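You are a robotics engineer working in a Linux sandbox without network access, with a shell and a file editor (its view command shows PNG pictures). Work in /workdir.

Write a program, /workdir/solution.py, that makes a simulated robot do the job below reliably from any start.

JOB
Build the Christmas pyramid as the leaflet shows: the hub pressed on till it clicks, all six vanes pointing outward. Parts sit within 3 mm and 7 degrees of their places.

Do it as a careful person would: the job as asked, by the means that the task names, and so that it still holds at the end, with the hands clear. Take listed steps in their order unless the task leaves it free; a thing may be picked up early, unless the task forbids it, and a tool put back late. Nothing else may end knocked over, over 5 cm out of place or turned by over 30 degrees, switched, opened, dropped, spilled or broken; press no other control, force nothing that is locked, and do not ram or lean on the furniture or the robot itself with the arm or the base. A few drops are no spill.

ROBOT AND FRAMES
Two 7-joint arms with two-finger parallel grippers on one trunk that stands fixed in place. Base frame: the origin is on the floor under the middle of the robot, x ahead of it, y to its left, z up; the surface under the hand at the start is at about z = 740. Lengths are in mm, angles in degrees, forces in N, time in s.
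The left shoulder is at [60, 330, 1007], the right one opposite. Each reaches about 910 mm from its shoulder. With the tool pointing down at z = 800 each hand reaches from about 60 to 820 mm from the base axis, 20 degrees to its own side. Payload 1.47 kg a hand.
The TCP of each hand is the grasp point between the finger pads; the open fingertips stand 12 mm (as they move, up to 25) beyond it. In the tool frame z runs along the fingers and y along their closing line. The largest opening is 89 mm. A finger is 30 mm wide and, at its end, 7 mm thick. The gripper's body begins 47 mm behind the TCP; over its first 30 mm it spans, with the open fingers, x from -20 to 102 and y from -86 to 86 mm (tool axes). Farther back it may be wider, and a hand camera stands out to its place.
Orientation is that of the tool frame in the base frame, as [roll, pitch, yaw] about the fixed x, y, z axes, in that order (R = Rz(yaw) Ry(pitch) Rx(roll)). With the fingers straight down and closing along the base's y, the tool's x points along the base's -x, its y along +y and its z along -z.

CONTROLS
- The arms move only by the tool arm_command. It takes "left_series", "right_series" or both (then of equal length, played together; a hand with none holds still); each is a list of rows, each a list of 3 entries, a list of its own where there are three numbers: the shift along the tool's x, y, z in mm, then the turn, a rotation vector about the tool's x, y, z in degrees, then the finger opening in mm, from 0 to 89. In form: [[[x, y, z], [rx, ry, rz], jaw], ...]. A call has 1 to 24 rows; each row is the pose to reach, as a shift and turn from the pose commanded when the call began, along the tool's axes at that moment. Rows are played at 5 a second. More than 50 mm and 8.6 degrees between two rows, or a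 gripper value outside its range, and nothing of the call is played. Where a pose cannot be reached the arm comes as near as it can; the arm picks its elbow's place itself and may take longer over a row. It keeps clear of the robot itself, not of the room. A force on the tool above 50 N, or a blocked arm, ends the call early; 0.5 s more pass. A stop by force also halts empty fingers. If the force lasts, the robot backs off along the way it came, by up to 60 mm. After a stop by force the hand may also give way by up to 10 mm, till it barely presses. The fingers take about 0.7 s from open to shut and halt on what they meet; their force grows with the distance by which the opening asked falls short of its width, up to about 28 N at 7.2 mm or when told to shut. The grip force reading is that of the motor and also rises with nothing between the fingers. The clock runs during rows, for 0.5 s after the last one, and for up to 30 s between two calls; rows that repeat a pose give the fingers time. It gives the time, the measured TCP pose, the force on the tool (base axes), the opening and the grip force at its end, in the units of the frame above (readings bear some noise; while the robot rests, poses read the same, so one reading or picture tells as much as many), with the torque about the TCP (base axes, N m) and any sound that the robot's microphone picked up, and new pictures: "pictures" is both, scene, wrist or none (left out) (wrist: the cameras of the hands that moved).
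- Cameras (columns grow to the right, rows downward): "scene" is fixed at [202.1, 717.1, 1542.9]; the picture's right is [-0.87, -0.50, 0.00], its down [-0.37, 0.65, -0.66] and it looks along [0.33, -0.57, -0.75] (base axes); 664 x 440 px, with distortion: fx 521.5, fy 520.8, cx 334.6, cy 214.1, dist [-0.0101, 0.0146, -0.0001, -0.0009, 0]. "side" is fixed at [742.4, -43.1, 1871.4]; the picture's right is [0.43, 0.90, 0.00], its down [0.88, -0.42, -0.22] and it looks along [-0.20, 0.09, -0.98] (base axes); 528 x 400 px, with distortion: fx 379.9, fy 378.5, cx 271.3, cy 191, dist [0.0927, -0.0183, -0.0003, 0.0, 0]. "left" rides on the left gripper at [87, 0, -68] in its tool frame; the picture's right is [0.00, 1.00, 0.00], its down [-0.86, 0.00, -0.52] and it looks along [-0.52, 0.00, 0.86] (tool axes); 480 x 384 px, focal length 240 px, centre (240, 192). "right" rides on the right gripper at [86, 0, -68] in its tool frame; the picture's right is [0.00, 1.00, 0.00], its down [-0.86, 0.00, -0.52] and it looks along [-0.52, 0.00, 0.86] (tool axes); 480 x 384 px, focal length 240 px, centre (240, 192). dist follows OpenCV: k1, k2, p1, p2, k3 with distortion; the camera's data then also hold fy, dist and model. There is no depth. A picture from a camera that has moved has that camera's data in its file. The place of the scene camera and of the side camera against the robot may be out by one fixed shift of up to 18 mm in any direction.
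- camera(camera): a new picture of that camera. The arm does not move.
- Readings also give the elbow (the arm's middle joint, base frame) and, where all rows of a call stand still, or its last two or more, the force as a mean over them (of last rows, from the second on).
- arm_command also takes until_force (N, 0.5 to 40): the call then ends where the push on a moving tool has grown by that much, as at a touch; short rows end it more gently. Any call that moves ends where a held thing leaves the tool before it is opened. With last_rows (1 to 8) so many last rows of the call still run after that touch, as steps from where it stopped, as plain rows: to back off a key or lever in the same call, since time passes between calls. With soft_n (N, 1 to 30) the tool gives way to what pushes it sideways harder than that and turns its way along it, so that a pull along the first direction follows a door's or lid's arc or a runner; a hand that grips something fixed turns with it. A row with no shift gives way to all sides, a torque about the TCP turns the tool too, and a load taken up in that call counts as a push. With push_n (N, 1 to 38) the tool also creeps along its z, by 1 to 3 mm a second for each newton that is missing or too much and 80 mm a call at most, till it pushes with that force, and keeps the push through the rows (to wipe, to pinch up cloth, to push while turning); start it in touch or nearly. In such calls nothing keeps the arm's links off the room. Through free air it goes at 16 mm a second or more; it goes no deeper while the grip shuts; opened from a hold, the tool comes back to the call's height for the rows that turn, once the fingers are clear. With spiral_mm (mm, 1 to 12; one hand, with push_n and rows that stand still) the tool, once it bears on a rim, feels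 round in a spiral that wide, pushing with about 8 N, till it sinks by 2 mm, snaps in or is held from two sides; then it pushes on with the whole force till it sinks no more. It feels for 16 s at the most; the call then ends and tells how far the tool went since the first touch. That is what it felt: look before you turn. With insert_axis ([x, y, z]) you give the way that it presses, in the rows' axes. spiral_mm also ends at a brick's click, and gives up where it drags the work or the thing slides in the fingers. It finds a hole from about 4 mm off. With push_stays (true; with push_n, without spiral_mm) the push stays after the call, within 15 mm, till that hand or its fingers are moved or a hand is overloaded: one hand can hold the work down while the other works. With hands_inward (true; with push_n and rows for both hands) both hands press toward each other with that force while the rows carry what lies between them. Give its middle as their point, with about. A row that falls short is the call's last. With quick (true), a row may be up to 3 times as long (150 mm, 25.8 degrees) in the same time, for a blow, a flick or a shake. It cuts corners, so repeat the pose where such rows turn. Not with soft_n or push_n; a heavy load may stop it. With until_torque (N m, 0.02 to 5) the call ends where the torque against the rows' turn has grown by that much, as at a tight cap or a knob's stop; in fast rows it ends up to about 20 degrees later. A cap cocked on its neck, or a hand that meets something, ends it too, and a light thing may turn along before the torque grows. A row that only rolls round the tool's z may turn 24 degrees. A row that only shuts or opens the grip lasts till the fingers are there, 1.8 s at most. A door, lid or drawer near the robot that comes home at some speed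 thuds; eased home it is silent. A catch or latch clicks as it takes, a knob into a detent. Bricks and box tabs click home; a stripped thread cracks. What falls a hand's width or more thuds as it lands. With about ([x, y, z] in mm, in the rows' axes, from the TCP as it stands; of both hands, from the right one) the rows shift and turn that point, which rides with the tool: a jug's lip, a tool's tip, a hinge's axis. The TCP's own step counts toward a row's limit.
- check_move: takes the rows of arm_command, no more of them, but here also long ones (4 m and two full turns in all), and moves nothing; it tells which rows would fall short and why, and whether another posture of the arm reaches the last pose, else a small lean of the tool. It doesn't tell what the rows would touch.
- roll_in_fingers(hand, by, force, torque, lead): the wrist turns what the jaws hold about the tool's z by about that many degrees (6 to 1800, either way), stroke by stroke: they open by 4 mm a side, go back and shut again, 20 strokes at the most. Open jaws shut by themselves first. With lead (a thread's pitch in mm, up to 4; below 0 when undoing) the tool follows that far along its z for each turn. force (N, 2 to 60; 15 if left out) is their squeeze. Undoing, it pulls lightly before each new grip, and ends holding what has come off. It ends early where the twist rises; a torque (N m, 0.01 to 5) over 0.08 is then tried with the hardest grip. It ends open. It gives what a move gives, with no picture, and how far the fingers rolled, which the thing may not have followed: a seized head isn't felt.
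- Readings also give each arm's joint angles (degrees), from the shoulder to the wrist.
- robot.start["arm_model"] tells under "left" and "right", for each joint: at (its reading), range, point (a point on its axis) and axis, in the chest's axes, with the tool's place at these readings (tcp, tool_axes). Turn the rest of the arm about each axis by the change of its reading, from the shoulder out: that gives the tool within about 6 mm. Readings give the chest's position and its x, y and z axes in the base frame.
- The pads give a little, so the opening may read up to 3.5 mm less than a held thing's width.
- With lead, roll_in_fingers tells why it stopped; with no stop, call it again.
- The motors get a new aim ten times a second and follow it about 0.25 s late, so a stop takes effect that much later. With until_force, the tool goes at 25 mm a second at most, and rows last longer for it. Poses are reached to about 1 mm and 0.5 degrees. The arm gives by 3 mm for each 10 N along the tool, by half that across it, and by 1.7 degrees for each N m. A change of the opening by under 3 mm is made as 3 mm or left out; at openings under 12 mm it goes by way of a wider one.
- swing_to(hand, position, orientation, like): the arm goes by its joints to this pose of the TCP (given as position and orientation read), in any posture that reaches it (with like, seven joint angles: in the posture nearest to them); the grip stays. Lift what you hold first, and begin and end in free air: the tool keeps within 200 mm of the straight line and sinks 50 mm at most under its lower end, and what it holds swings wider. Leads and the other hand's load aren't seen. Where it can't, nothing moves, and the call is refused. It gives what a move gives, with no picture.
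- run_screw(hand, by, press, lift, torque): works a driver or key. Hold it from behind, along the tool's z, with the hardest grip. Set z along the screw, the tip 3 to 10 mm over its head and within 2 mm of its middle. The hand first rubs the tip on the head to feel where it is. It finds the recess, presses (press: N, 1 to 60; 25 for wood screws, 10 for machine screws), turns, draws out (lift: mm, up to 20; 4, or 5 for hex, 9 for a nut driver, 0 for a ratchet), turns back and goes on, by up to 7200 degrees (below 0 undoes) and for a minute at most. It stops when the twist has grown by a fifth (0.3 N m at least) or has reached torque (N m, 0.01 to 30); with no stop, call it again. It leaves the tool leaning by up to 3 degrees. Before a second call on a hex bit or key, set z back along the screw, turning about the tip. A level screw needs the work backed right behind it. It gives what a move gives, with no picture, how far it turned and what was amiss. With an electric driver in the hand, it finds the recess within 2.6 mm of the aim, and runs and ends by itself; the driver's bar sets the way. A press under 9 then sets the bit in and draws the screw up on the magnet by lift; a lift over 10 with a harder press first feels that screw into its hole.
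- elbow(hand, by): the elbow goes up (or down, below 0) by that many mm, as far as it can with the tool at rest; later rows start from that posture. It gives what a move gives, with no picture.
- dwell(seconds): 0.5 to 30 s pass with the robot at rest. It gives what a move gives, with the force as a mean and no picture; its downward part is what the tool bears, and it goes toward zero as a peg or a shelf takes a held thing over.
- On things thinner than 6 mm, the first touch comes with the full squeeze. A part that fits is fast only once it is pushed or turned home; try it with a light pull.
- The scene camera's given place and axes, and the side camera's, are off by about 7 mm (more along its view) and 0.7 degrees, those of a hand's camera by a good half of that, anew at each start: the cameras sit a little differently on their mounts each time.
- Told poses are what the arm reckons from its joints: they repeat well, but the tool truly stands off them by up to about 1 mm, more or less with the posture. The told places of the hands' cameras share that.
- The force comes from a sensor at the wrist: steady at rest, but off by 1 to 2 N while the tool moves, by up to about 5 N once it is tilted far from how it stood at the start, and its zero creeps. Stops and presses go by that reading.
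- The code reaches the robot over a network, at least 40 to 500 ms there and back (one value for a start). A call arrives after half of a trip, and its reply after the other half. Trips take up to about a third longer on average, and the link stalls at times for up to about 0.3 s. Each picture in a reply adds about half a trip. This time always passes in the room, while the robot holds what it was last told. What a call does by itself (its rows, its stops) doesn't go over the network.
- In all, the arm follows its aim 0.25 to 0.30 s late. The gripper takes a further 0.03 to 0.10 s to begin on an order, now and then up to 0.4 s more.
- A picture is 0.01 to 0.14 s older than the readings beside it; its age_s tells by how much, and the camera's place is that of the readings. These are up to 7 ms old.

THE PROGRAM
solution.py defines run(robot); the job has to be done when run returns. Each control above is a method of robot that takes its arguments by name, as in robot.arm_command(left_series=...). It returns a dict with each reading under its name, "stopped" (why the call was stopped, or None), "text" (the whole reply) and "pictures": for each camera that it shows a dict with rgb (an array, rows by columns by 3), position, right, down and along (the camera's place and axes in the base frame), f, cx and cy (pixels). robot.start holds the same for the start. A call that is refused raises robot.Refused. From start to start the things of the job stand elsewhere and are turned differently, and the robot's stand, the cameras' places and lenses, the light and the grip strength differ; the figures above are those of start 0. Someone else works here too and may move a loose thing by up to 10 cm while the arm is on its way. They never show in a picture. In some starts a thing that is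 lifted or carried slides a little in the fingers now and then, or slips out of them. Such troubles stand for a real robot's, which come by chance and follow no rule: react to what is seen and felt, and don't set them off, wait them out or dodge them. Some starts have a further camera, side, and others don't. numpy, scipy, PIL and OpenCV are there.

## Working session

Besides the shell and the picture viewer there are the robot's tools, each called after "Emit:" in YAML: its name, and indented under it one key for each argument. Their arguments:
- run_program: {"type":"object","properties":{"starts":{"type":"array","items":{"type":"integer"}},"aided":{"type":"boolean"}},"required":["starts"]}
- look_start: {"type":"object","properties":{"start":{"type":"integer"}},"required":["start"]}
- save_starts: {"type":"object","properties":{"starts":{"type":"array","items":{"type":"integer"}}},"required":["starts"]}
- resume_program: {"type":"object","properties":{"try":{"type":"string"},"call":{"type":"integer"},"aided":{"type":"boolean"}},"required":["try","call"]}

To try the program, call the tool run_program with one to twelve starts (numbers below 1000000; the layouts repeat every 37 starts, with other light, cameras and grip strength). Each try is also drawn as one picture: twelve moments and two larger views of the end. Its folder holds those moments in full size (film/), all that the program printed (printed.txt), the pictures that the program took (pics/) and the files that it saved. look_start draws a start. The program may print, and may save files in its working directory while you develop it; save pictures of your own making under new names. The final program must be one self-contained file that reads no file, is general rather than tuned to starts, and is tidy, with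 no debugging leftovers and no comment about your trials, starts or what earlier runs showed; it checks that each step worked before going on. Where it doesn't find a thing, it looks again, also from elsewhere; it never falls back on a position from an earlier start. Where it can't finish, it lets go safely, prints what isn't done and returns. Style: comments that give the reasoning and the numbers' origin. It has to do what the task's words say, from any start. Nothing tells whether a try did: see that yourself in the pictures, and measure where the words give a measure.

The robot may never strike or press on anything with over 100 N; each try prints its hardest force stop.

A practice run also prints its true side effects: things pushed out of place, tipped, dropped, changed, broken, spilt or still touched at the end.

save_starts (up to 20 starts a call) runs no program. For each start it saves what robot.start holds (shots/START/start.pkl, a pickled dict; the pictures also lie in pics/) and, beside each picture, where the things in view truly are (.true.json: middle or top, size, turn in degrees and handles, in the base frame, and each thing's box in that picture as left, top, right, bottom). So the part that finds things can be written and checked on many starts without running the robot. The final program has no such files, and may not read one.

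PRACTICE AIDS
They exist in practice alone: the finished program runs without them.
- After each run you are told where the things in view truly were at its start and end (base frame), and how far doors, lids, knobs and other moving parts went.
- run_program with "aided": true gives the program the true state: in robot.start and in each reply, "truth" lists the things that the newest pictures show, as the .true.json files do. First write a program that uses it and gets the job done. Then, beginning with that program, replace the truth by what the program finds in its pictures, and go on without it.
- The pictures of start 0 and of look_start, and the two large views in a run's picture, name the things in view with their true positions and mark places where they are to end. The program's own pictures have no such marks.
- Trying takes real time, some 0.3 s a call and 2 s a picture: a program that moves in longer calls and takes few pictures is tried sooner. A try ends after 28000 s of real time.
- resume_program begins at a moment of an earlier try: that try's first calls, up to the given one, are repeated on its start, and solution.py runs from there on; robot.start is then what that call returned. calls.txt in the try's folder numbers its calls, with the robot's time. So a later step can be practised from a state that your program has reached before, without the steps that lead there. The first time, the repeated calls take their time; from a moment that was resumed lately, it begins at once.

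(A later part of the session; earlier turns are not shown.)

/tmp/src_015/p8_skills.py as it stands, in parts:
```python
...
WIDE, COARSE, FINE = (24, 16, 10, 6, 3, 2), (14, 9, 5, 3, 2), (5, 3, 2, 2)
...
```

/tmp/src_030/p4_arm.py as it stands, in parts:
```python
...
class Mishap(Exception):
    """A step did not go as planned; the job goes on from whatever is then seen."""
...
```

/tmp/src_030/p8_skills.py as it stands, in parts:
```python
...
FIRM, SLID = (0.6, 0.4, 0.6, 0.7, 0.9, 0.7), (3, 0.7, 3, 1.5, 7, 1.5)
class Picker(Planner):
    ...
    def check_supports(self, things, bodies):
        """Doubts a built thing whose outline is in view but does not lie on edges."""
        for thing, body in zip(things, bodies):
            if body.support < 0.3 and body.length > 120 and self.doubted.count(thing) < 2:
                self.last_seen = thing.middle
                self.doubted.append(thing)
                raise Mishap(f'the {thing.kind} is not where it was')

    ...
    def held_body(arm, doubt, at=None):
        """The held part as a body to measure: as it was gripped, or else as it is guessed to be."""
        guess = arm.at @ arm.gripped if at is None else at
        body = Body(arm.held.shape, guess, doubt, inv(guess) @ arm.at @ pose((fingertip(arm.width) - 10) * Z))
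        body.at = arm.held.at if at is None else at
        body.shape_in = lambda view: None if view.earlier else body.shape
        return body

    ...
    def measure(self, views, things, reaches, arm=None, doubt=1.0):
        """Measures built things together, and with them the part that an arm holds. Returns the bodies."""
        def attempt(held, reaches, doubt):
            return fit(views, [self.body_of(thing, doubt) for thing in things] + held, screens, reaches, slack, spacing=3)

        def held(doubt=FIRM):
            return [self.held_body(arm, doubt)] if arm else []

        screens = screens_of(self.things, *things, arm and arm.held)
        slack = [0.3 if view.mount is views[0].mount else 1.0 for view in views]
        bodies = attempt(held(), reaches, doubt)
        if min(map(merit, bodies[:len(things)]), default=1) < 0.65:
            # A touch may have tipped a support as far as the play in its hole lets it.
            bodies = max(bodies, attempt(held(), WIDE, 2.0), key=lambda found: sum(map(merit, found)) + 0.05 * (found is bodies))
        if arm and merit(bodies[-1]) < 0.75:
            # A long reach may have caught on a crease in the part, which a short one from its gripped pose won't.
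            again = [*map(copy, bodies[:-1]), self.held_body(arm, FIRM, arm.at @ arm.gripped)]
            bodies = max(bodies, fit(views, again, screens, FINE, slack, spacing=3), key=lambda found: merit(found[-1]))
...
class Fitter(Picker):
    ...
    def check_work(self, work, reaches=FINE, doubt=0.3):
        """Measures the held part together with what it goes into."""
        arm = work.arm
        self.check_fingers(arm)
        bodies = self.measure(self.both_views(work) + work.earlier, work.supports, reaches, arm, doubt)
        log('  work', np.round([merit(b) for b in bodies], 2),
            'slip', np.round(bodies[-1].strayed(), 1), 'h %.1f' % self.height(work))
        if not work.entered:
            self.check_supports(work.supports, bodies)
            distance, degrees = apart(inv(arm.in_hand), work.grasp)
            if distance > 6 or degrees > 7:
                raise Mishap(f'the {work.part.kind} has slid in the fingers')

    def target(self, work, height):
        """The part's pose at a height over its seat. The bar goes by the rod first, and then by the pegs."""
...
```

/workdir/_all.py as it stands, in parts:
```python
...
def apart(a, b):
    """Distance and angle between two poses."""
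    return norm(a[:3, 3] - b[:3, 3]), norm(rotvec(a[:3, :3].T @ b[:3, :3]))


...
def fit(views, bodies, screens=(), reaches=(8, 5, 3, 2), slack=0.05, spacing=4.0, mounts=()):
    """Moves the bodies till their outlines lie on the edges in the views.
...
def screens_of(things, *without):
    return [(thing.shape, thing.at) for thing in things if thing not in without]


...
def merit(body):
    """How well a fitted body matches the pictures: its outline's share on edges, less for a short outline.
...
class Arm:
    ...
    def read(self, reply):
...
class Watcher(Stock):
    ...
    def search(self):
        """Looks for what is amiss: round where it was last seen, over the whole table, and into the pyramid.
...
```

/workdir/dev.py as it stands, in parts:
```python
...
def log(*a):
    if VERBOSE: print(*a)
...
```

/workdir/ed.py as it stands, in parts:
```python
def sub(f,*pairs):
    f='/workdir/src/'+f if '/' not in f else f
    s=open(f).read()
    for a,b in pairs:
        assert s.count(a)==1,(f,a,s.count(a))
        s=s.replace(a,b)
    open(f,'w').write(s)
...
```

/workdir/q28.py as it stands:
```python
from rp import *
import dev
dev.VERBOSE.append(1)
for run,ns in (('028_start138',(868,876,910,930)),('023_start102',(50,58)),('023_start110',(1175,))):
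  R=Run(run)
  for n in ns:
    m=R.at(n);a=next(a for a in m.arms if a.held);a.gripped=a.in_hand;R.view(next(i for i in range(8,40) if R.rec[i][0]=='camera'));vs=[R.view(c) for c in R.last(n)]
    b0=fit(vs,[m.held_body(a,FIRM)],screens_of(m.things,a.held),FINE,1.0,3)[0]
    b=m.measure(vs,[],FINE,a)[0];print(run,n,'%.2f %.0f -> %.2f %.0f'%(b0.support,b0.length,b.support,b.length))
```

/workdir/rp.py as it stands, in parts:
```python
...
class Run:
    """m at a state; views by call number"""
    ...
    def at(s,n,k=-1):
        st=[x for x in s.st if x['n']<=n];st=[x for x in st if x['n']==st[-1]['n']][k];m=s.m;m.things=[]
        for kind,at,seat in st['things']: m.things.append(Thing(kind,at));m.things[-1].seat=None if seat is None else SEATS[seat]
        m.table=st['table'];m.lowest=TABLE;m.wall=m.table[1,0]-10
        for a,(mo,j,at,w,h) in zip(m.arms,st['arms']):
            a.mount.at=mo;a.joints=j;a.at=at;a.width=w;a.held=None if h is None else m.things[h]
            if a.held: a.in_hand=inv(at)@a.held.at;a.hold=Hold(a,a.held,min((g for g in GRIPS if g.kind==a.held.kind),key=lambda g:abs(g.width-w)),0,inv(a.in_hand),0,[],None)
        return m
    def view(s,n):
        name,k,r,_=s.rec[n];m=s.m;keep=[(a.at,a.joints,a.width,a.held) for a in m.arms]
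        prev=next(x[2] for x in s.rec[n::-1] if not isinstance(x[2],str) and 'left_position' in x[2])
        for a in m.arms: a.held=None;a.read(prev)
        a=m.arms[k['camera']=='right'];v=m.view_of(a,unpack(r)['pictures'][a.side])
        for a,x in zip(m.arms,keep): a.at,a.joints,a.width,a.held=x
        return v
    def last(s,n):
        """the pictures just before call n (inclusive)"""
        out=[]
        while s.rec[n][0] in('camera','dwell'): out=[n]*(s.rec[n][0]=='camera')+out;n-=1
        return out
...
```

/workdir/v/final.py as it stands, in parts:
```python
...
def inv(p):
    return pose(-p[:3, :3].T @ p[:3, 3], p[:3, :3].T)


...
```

View /workdir/v/a.png

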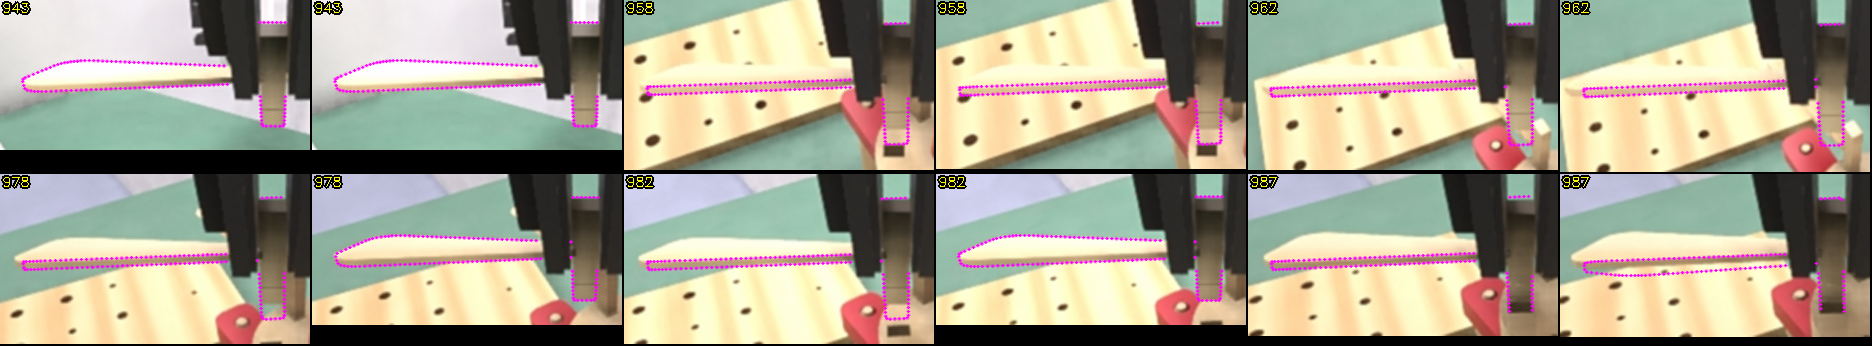

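```bash
cd /workdir && export OMP_NUM_THREADS=1 OPENBLAS_NUM_THREADS=1; sed -n '/    def take/,/    def measure/p' src/p8_skills.py; grep -n "gripped" src/*.py | cut -c1-170; cat > q38.py <<'E'
from rp import *
import glob,re
for run in sorted(glob.glob('runs/02[3-9]*')+glob.glob('runs/030*')):
    L=open(run+'/log.txt').read().split('\n')
    ev=[i for i,l in enumerate(L) if ' SLID' in l]
    if not ev: continue
    R=Run(run[5:]);R.view(next(i for i in range(8,40) if R.rec[i][0]=='camera'))
    for i in ev:
        n=int(L[i].split()[0]);prev=max(x['n'] for x in R.st if x['n']<n)
        m=R.at(prev);H=[a for a in m.arms if a.held]
        if len(H)!=1: continue
        a=H[0];old=a.in_hand.copy();kind=a.held.kind;out=[]
        for l in L[i+1:]:
            if re.search(r'pinch|seated|lay_down|SLID',l): break
            if not re.search(r' work | held ',l): continue
            k=int(l.split()[0]);m=R.at(k)
            if not a.held or not R.last(k): break
            a.gripped=a.in_hand;vs=[R.view(c) for c in R.last(k)];sc=screens_of(m.things,a.held)
            b0=fit(vs,[m.held_body(a,FIRM)],sc,FINE,1.0,3)[0];b1=fit(vs,[m.held_body(a,FIRM,a.at@old)],sc,FINE,1.0,3)[0]
            out.append('%d:%.2f/%.2f%s'%(k,merit(b0),merit(b1),'*(%.0f,%.0f)'%apart(b0.at,b1.at) if merit(b1)>merit(b0)+0.04 else ''))
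        print(run[5:],n,kind,' '.join(out),flush=True)
E
timeout 560 python q38.py
```

```text
    def take(hold, part):
        """Notes the part as held. The fingers have drawn it into their middle plane."""
        arm = hold.arm
        in_hand = inv(arm.at) @ part.at @ hold.roll
        in_hand = pose(-apply(in_hand, hold.grip.patch.mean(0))[1] * Y) @ in_hand
        arm.held, arm.in_hand, arm.gripped, arm.hold, arm.mishaps = part, in_hand, in_hand, hold, 0
        part.at, part.seat, part.square = arm.at @ in_hand, None, False

    def pick_up(self, hold):
        """Grips a measured part, lifts it straight out of its hole or off the table, and measures it in the fingers."""
        arm, part, end = hold.arm, hold.part, hold.end
        part.close, part.views = False, []
        if not self.reach_in(arm, part.at @ hold.roll @ hold.grasp, end.way_out):
            raise Mishap(f'the fingers met something on their way to the {part.kind}')
        if not self.pinch(arm, hold.grip):
            self.let_go(arm, hold.grip.opening, end.way_out)
            raise Mishap(f'the fingers missed the {part.kind}')
        self.take(hold, part)
        arm.shift(20 * Z, step=4)
        arm.shift((end.rise - 20) * Z)
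        self.check_held(arm)

    @staticmethod
    def let_go(arm, opening, way_out):
        arm.held = None
        arm.set_jaw(opening)
        arm.shift(BACK * way_out, step=8)

    @staticmethod
    def held_body(arm, doubt, at=None):
        """The held part as a body to measure: as it was gripped, or else as it is guessed to be."""
        guess = arm.at @ arm.gripped if at is None else at
        body = Body(arm.held.shape, guess, doubt, inv(guess) @ arm.at @ pose((fingertip(arm.width) - 10) * Z))
        body.at = arm.held.at if at is None else at
        body.shape_in = lambda view: None if view.earlier else body.shape
        return body

    def check_fingers(self, arm):
        if arm.emptied:
            part, arm.held = arm.held, None
            self.lose(part, 'has slipped out of the fingers')

    def measure(self, views, things, reaches, arm=None, doubt=1.0):
src/p0_head.py:5:A part is measured, gripped, measured again in the fingers together with the hole that it goes
src/p4_arm.py:142:        self.in_hand, self.gripped = None, None  # its pose in the tool as last measured, and as it was gripped
src/p4_arm.py:143:        self.mishaps = 0  # since it was gripped
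src/p7_plan.py:468:        """Yields the loose parts that could not be gripped once the pyramid has grown beside them."""
src/p8_skills.py:147:        arm.held, arm.in_hand, arm.gripped, arm.hold, arm.mishaps = part, in_hand, in_hand, hold, 0
src/p8_skills.py:172:        """The held part as a body to measure: as it was gripped, or else as it is guessed to be."""
src/p8_skills.py:173:        guess = arm.at @ arm.gripped if at is None else at
src/p8_skills.py:199:            # A long reach may have caught on a crease in the part, which a short one from its gripped pose won't.
src/p8_skills.py:200:            again = [*map(copy, bodies[:-1]), self.held_body(arm, FIRM, arm.at @ arm.gripped)]
src/p8_skills.py:212:                bodies, arm.gripped = slid, inv(arm.at) @ slid[-1].at
src/p8_skills.py:224:        of the gripped patch between the pads, and cover most of the part's colour.
src/p8_skills.py:228:            return np.array(moves) @ arm.gripped
src/p8_skills.py:301:        """Pushes a part that cannot be gripped to where it has more room. It may roll, so it is sought again."""
src/p8_skills.py:628:            self.lose(part, 'cannot be gripped where it seems to lie')
023_start100 1210 vane 1210:0.85/0.42
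023_start102 58 vane 58:0.74/0.56
023_start102 1066 vane 1066:0.77/0.51 1072:0.80/0.70
023_start108 379 bar 379:0.87/0.15 383:0.86/0.14 402:0.90/0.05 407:0.90/0.09 413:0.94/0.07 419:0.94/0.07 425:0.92/0.16
023_start111 267 fir 267:0.79/0.76
024_start114 190 fir 190:0.67/0.56
024_start119 943 vane 943:0.78/0.58
024_start119 1140 vane 1140:0.84/0.32 1144:0.75/0.35 1164:0.74/0.30 1169:0.72/0.27 1175:0.82/0.33
024_start121 1168 vane 1168:0.34/0.16 1190:0.49/0.49 1195:0.48/0.48 1201:0.47/0.47 1209:0.32/0.31 1217:0.29/0.29
024_start121 1324 vane 1324:0.79/0.19 1328:0.72/0.25 1337:0.86/0.24
024_start122 1044 vane 
025_start124 885 vane 885:0.85/0.77 889:0.85/0.81
025_start124 914 vane 914:0.85/0.13 915:0.87/0.10 934:0.83/0.13 939:0.77/0.14 945:0.82/0.59
025_start129 229 fir 229:0.67/0.40
025_start130 878 vane 878:0.79/0.56 923:0.76/0.44 928:0.77/0.44 934:0.76/0.43 939:0.74/0.42 944:0.78/0.43
025_start149 617 candle 617:0.69/0.38 621:0.43/0.44 637:0.53/0.40 642:0.53/0.36 648:0.56/0.36
028_start138 903 vane 903:0.75/0.50 910:0.39/0.29
028_start142 1065 vane 1065:0.78/0.60
028_start144 130 fir 130:0.83/0.80 136:0.83/0.72
029_start147 994 vane 994:0.73/0.33 995:0.79/0.45 1002:0.86/0.42
029_start151 857 vane 857:0.91/0.46
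030_start159 958 vane 958:0.81/0.62 962:0.79/0.61 978:0.77/0.84*(6,15) 982:0.81/0.88*(6,14) 987:0.79/0.83
030_start159 991 vane 991:0.78/0.37
030_start159 995 vane 995:0.86/0.13
030_start160 193 fir 193:0.84/0.85
030_start166 761 vane 761:0.88/0.29 765:0.91/0.23 790:0.88/0.32 795:0.89/0.46 801:0.88/0.42
```

```bash
cd /workdir && cat > e20.py <<'E'
from ed import *
sub('p4_arm.py',("""        self.mishaps = 0  # since it was gripped
""","""        self.unslid = None  # where it seems to have slid since: its pose before that
        self.mishaps = 0  # since it was gripped
"""))
sub('p8_skills.py',("""        arm.held, arm.in_hand, arm.gripped, arm.hold, arm.mishaps = part, in_hand, in_hand, hold, 0
""","""        arm.held, arm.hold, arm.mishaps = part, hold, 0
        arm.in_hand, arm.gripped, arm.unslid = in_hand, in_hand, None
"""),("""        screens = screens_of(self.things, *things, arm and arm.held)
""","""        def again(in_hand):
            guesses = [*map(copy, bodies[:-1]), self.held_body(arm, FIRM, arm.at @ in_hand)]
            return fit(views, guesses, screens, FINE, slack, spacing=3)

        screens = screens_of(self.things, *things, arm and arm.held)
"""),("""            again = [*map(copy, bodies[:-1]), self.held_body(arm, FIRM, arm.at @ arm.gripped)]
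            bodies = max(bodies, fit(views, again, screens, FINE, slack, spacing=3), key=lambda found: merit(found[-1]))
""","""            bodies = max(bodies, again(arm.gripped), key=lambda found: merit(found[-1]))
        if arm and arm.unslid is not None:
            # A background of the part's own colour can feign a slide, which a better picture takes back.
            back = again(arm.unslid)
            if merit(back[-1]) > merit(bodies[-1]) + 0.04:
                log('  UNSLID %.2f -> %.2f' % (merit(bodies[-1]), merit(back[-1])))
                bodies, arm.gripped, arm.unslid = back, arm.unslid, arm.gripped
"""),("""                bodies, arm.gripped = slid, inv(arm.at) @ slid[-1].at
""","""                bodies, arm.gripped, arm.unslid = slid, inv(arm.at) @ slid[-1].at, arm.gripped
"""),("""            self.check_supports(work.supports, bodies)
            distance, degrees = apart(inv(arm.in_hand), work.grasp)
            if distance > 6 or degrees > 7:
                raise Mishap(f'the {work.part.kind} has slid in the fingers')
""","""            self.check_supports(work.supports, bodies)
        # A part that is in its hole may slide as the hole guides it, but one that swings far has missed it.
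        distance, degrees = apart(inv(arm.in_hand), work.grasp)
        if degrees > 15 or (not work.entered and (distance > 6 or degrees > 7)):
            raise Mishap(f'the {work.part.kind} has slid in the fingers')
"""))
E
python e20.py && ./mk.sh && python final.py; grep -B14 -A8 MISHAP runs/030_start164/log.txt | cut -c1-150 | head -70;  grep -B6 -A8 MISHAP runs/030_start167/log.txt | cut -c1-150
```

```text
unused in shape_in : _view
3270 lines; {120: 47, 125: 19, 130: 0, 140: 0}
408 line_up off [ 1.2 -0.7 12.8] [-0.1 -0.3 0. ]
413 work [0.87 0.83] slip [ 0.2 0. -0.3 -0. 0. 0. ] h 25.4
413 line_up off [0.5 1.1 5.9] [0.3 0.1 0. ]
416 lower to -2.0 got -0.7 [0.3 0.1 1.6]
419 work [0.81 0.82] slip [ 0.1 -0. -0.3 -0. 0.1 0. ] h -0.7
424 seated merit 0.93 [ 0.4 -0.1 -0.7] [-0. -0.3 0. ]
424 bar t=669 cpu 147 1.2 rw28l0t0(0.1,0.3)-rw28l0t0(0.1,0.8) [461. -3. 748.] tilt 0
428 confirm bar merit 0.95 moved 1.0
428 [0.97 0.59] [461.5 -2.9 747.4] tilt 1.8
431 confirm bar merit 0.97 moved 1.3
431 [0.98 0.59] [460.7 -2.8 748. ] tilt 1.9
434 reach_in short 0.6 [-0.4 0. 0.2]
435 pinch width 28.4 of 28.0 [-0.3 0.1 0.4]
437 ! r stopped in row 3 (right hand): the held thing left the tool; the commanded pose is now the
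437 MISHAP the bar has slipped out of the fingers
437 search ['bar'] [460.74 -3. 797.36]
451 refind base 0.73 3029 [1.4 0.1]
451 rotor spindle 0.93 2186 [0.8 1.8]
451 found; missing []
451 bar t=710 cpu 155 1.6 lw28l-15t15(0.4,0.7)-lw28l-15t15(0.4,0.5) [458. -3. 747.] tilt 1
458 confirm bar merit 0.94 moved 1.7
458 [0.98 0.51] [457.5 -2.3 747.2] tilt 2.5
461 confirm bar merit 0.95 moved 1.1
461 [0.98 0.6 ] [458.2 -2.3 747.5] tilt 2.3
464 reach_in short 0.5 [ 0.4 -0.1 0.3]
465 pinch width 28.4 of 28.0 [ 0.2 -0.1 1.4]
469 held merit 0.86 [ 0.3 0.1 -0.2 0.7 -0.1 0.2] width 28.1
469 deliver 0.5 lw28l-15t15(0.0,0.0)-lw28l-15t15(0.0,0.5)
479 host [0.83 0.93 0.88 0.92] [ 0.3 0.8 -0.7 -0. 0.1 -0.1] eye [-105. -181. 141.]
486 peeks 3
490 work [0.9 0.94 0.9 0.9 0.8 ] slip [ 2.9 -0. 3.8 0.4 -17.3 -0.1] h 65.3
490 MISHAP the bar has slid in the fingers
491 held merit 0.71 [ 2.9 -0. 2.9 0.1 -16.6 -0.1] width 28.1
491 deliver None
491 lay_down at [474. 32. 742.]
495 held merit 0.90 [ 2.9 -0. 3.5 0.2 -17. -0.1] width 28.1
497 ! l touch
499 MISHAP the bar could not be brought to a seat as it was held
499 bar t=784 cpu 164 1.3 lw28l15t15(0.1,0.6)-lw28l15t15(0.1,0.6) [474. 32. 749.] tilt 0
502 confirm bar merit 0.94 moved 4.4
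502 [0.93 0.67] [472.8 33. 746.8] tilt 2.0
505 confirm bar merit 0.96 moved 4.1
505 [0.98 0.39] [474.2 31.9 748.1] tilt 1.9
508 reach_in short 0.4 [ 0.8 -0.1 0.1]
509 pinch width 28.1 of 28.0 [ 0.4 -0.1 1.7]
513 held merit 0.81 [ 0. 0.1 -0.3 0.1 -0.2 -0.3] width 28.1
621 pinch width 61.9 of 63.8 [-0.6 -0.8 0.9]
625 held merit 0.96 [-0.8 -0. -0.4 -0.1 -0.1 0.1] width 61.9
625 deliver 0.6 rw64l-15t15(0.0,0.0)-rw64l-15t15(0.0,0.6)
628 rotor spindle 0.91 789 [2.2 4.4]
628 host [0.83 0.88] [ 1.9 -2.1 0.5 2.9 -0.1 0. ] eye [-172. 144. 58.]
629 ! r stopped (right hand): the held thing left the tool; the commanded pose is now the measured
629 MISHAP the right arm was stopped on its way: stopped (right hand): the held thing left the tool; the commanded pose is now the measured one
629 search ['hub'] [ 561.56 -232.33 873.34]
644 refind base 0.68 2658 [1. 0.1]
644 rotor spindle 0.87 1216 [2.5 1.6]
644 found; missing []
644 hub t=887 cpu 145 1.3 rw64l15t15(0.0,0.9)-rw64l15t15(0.0,0.4) [ 516. -277. 762.] tilt 0
648 confirm hub merit 0.86 moved 0.2
648 [0.94 0.94 0.32 0.93] [ 516.2 -277.3 762.2] tilt 0.2
651 confirm hub merit 0.96 moved 0.7
```

```bash
cd /workdir && export OMP_NUM_THREADS=1 OPENBLAS_NUM_THREADS=1 && (timeout 550 python smoke.py 1 > v/s1.txt 2>&1 & timeout 550 python q28.py > v/s2.txt 2>&1; wait; tail -n1 v/s1.txt | cut -c1-200; cat v/s2.txt); rm -rf /tmp/src_031; cp -r src /tmp/src_031
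```

```text
1 True [] t 1700 cpu 132 rescue vane rw9l-50t37(1.3,1.7) False [872. -44. 7|  lay_down at [ 570. -586.  745.]|drag [-90.   0.   0.] rw20l-15t15(0.3,0.9)|search [] [626.67 -42.08 760.9 ]
  SLID 0.55 -> 0.80 [ 4.5 -0.7  5.   1.3 -4.4  2.5]
028_start138 868 0.70 105 -> 0.89 254
  SLID 0.25 -> 0.90 [-1.  -0.4 11.3  0.1 -2.6  1.4]
028_start138 876 0.27 333 -> 0.96 479
  SLID 0.39 -> 0.91 [ 12.   -0.2   6.1  -0.9 -11.8   1.6]
028_start138 910 0.43 295 -> 0.96 509
  SLID 0.37 -> 0.75 [ 8.9 -0.5  4.5  0.7 -5.7  1.6]
028_start138 930 0.42 267 -> 0.79 460
023_start102 50 0.83 59 -> 0.83 59
023_start102 58 1.00 84 -> 1.00 84
  SLID 0.48 -> 0.65 [-1.  -0.2 -5.4  4.4  0.3  0.6]
023_start110 1175 0.53 258 -> 0.72 265
```

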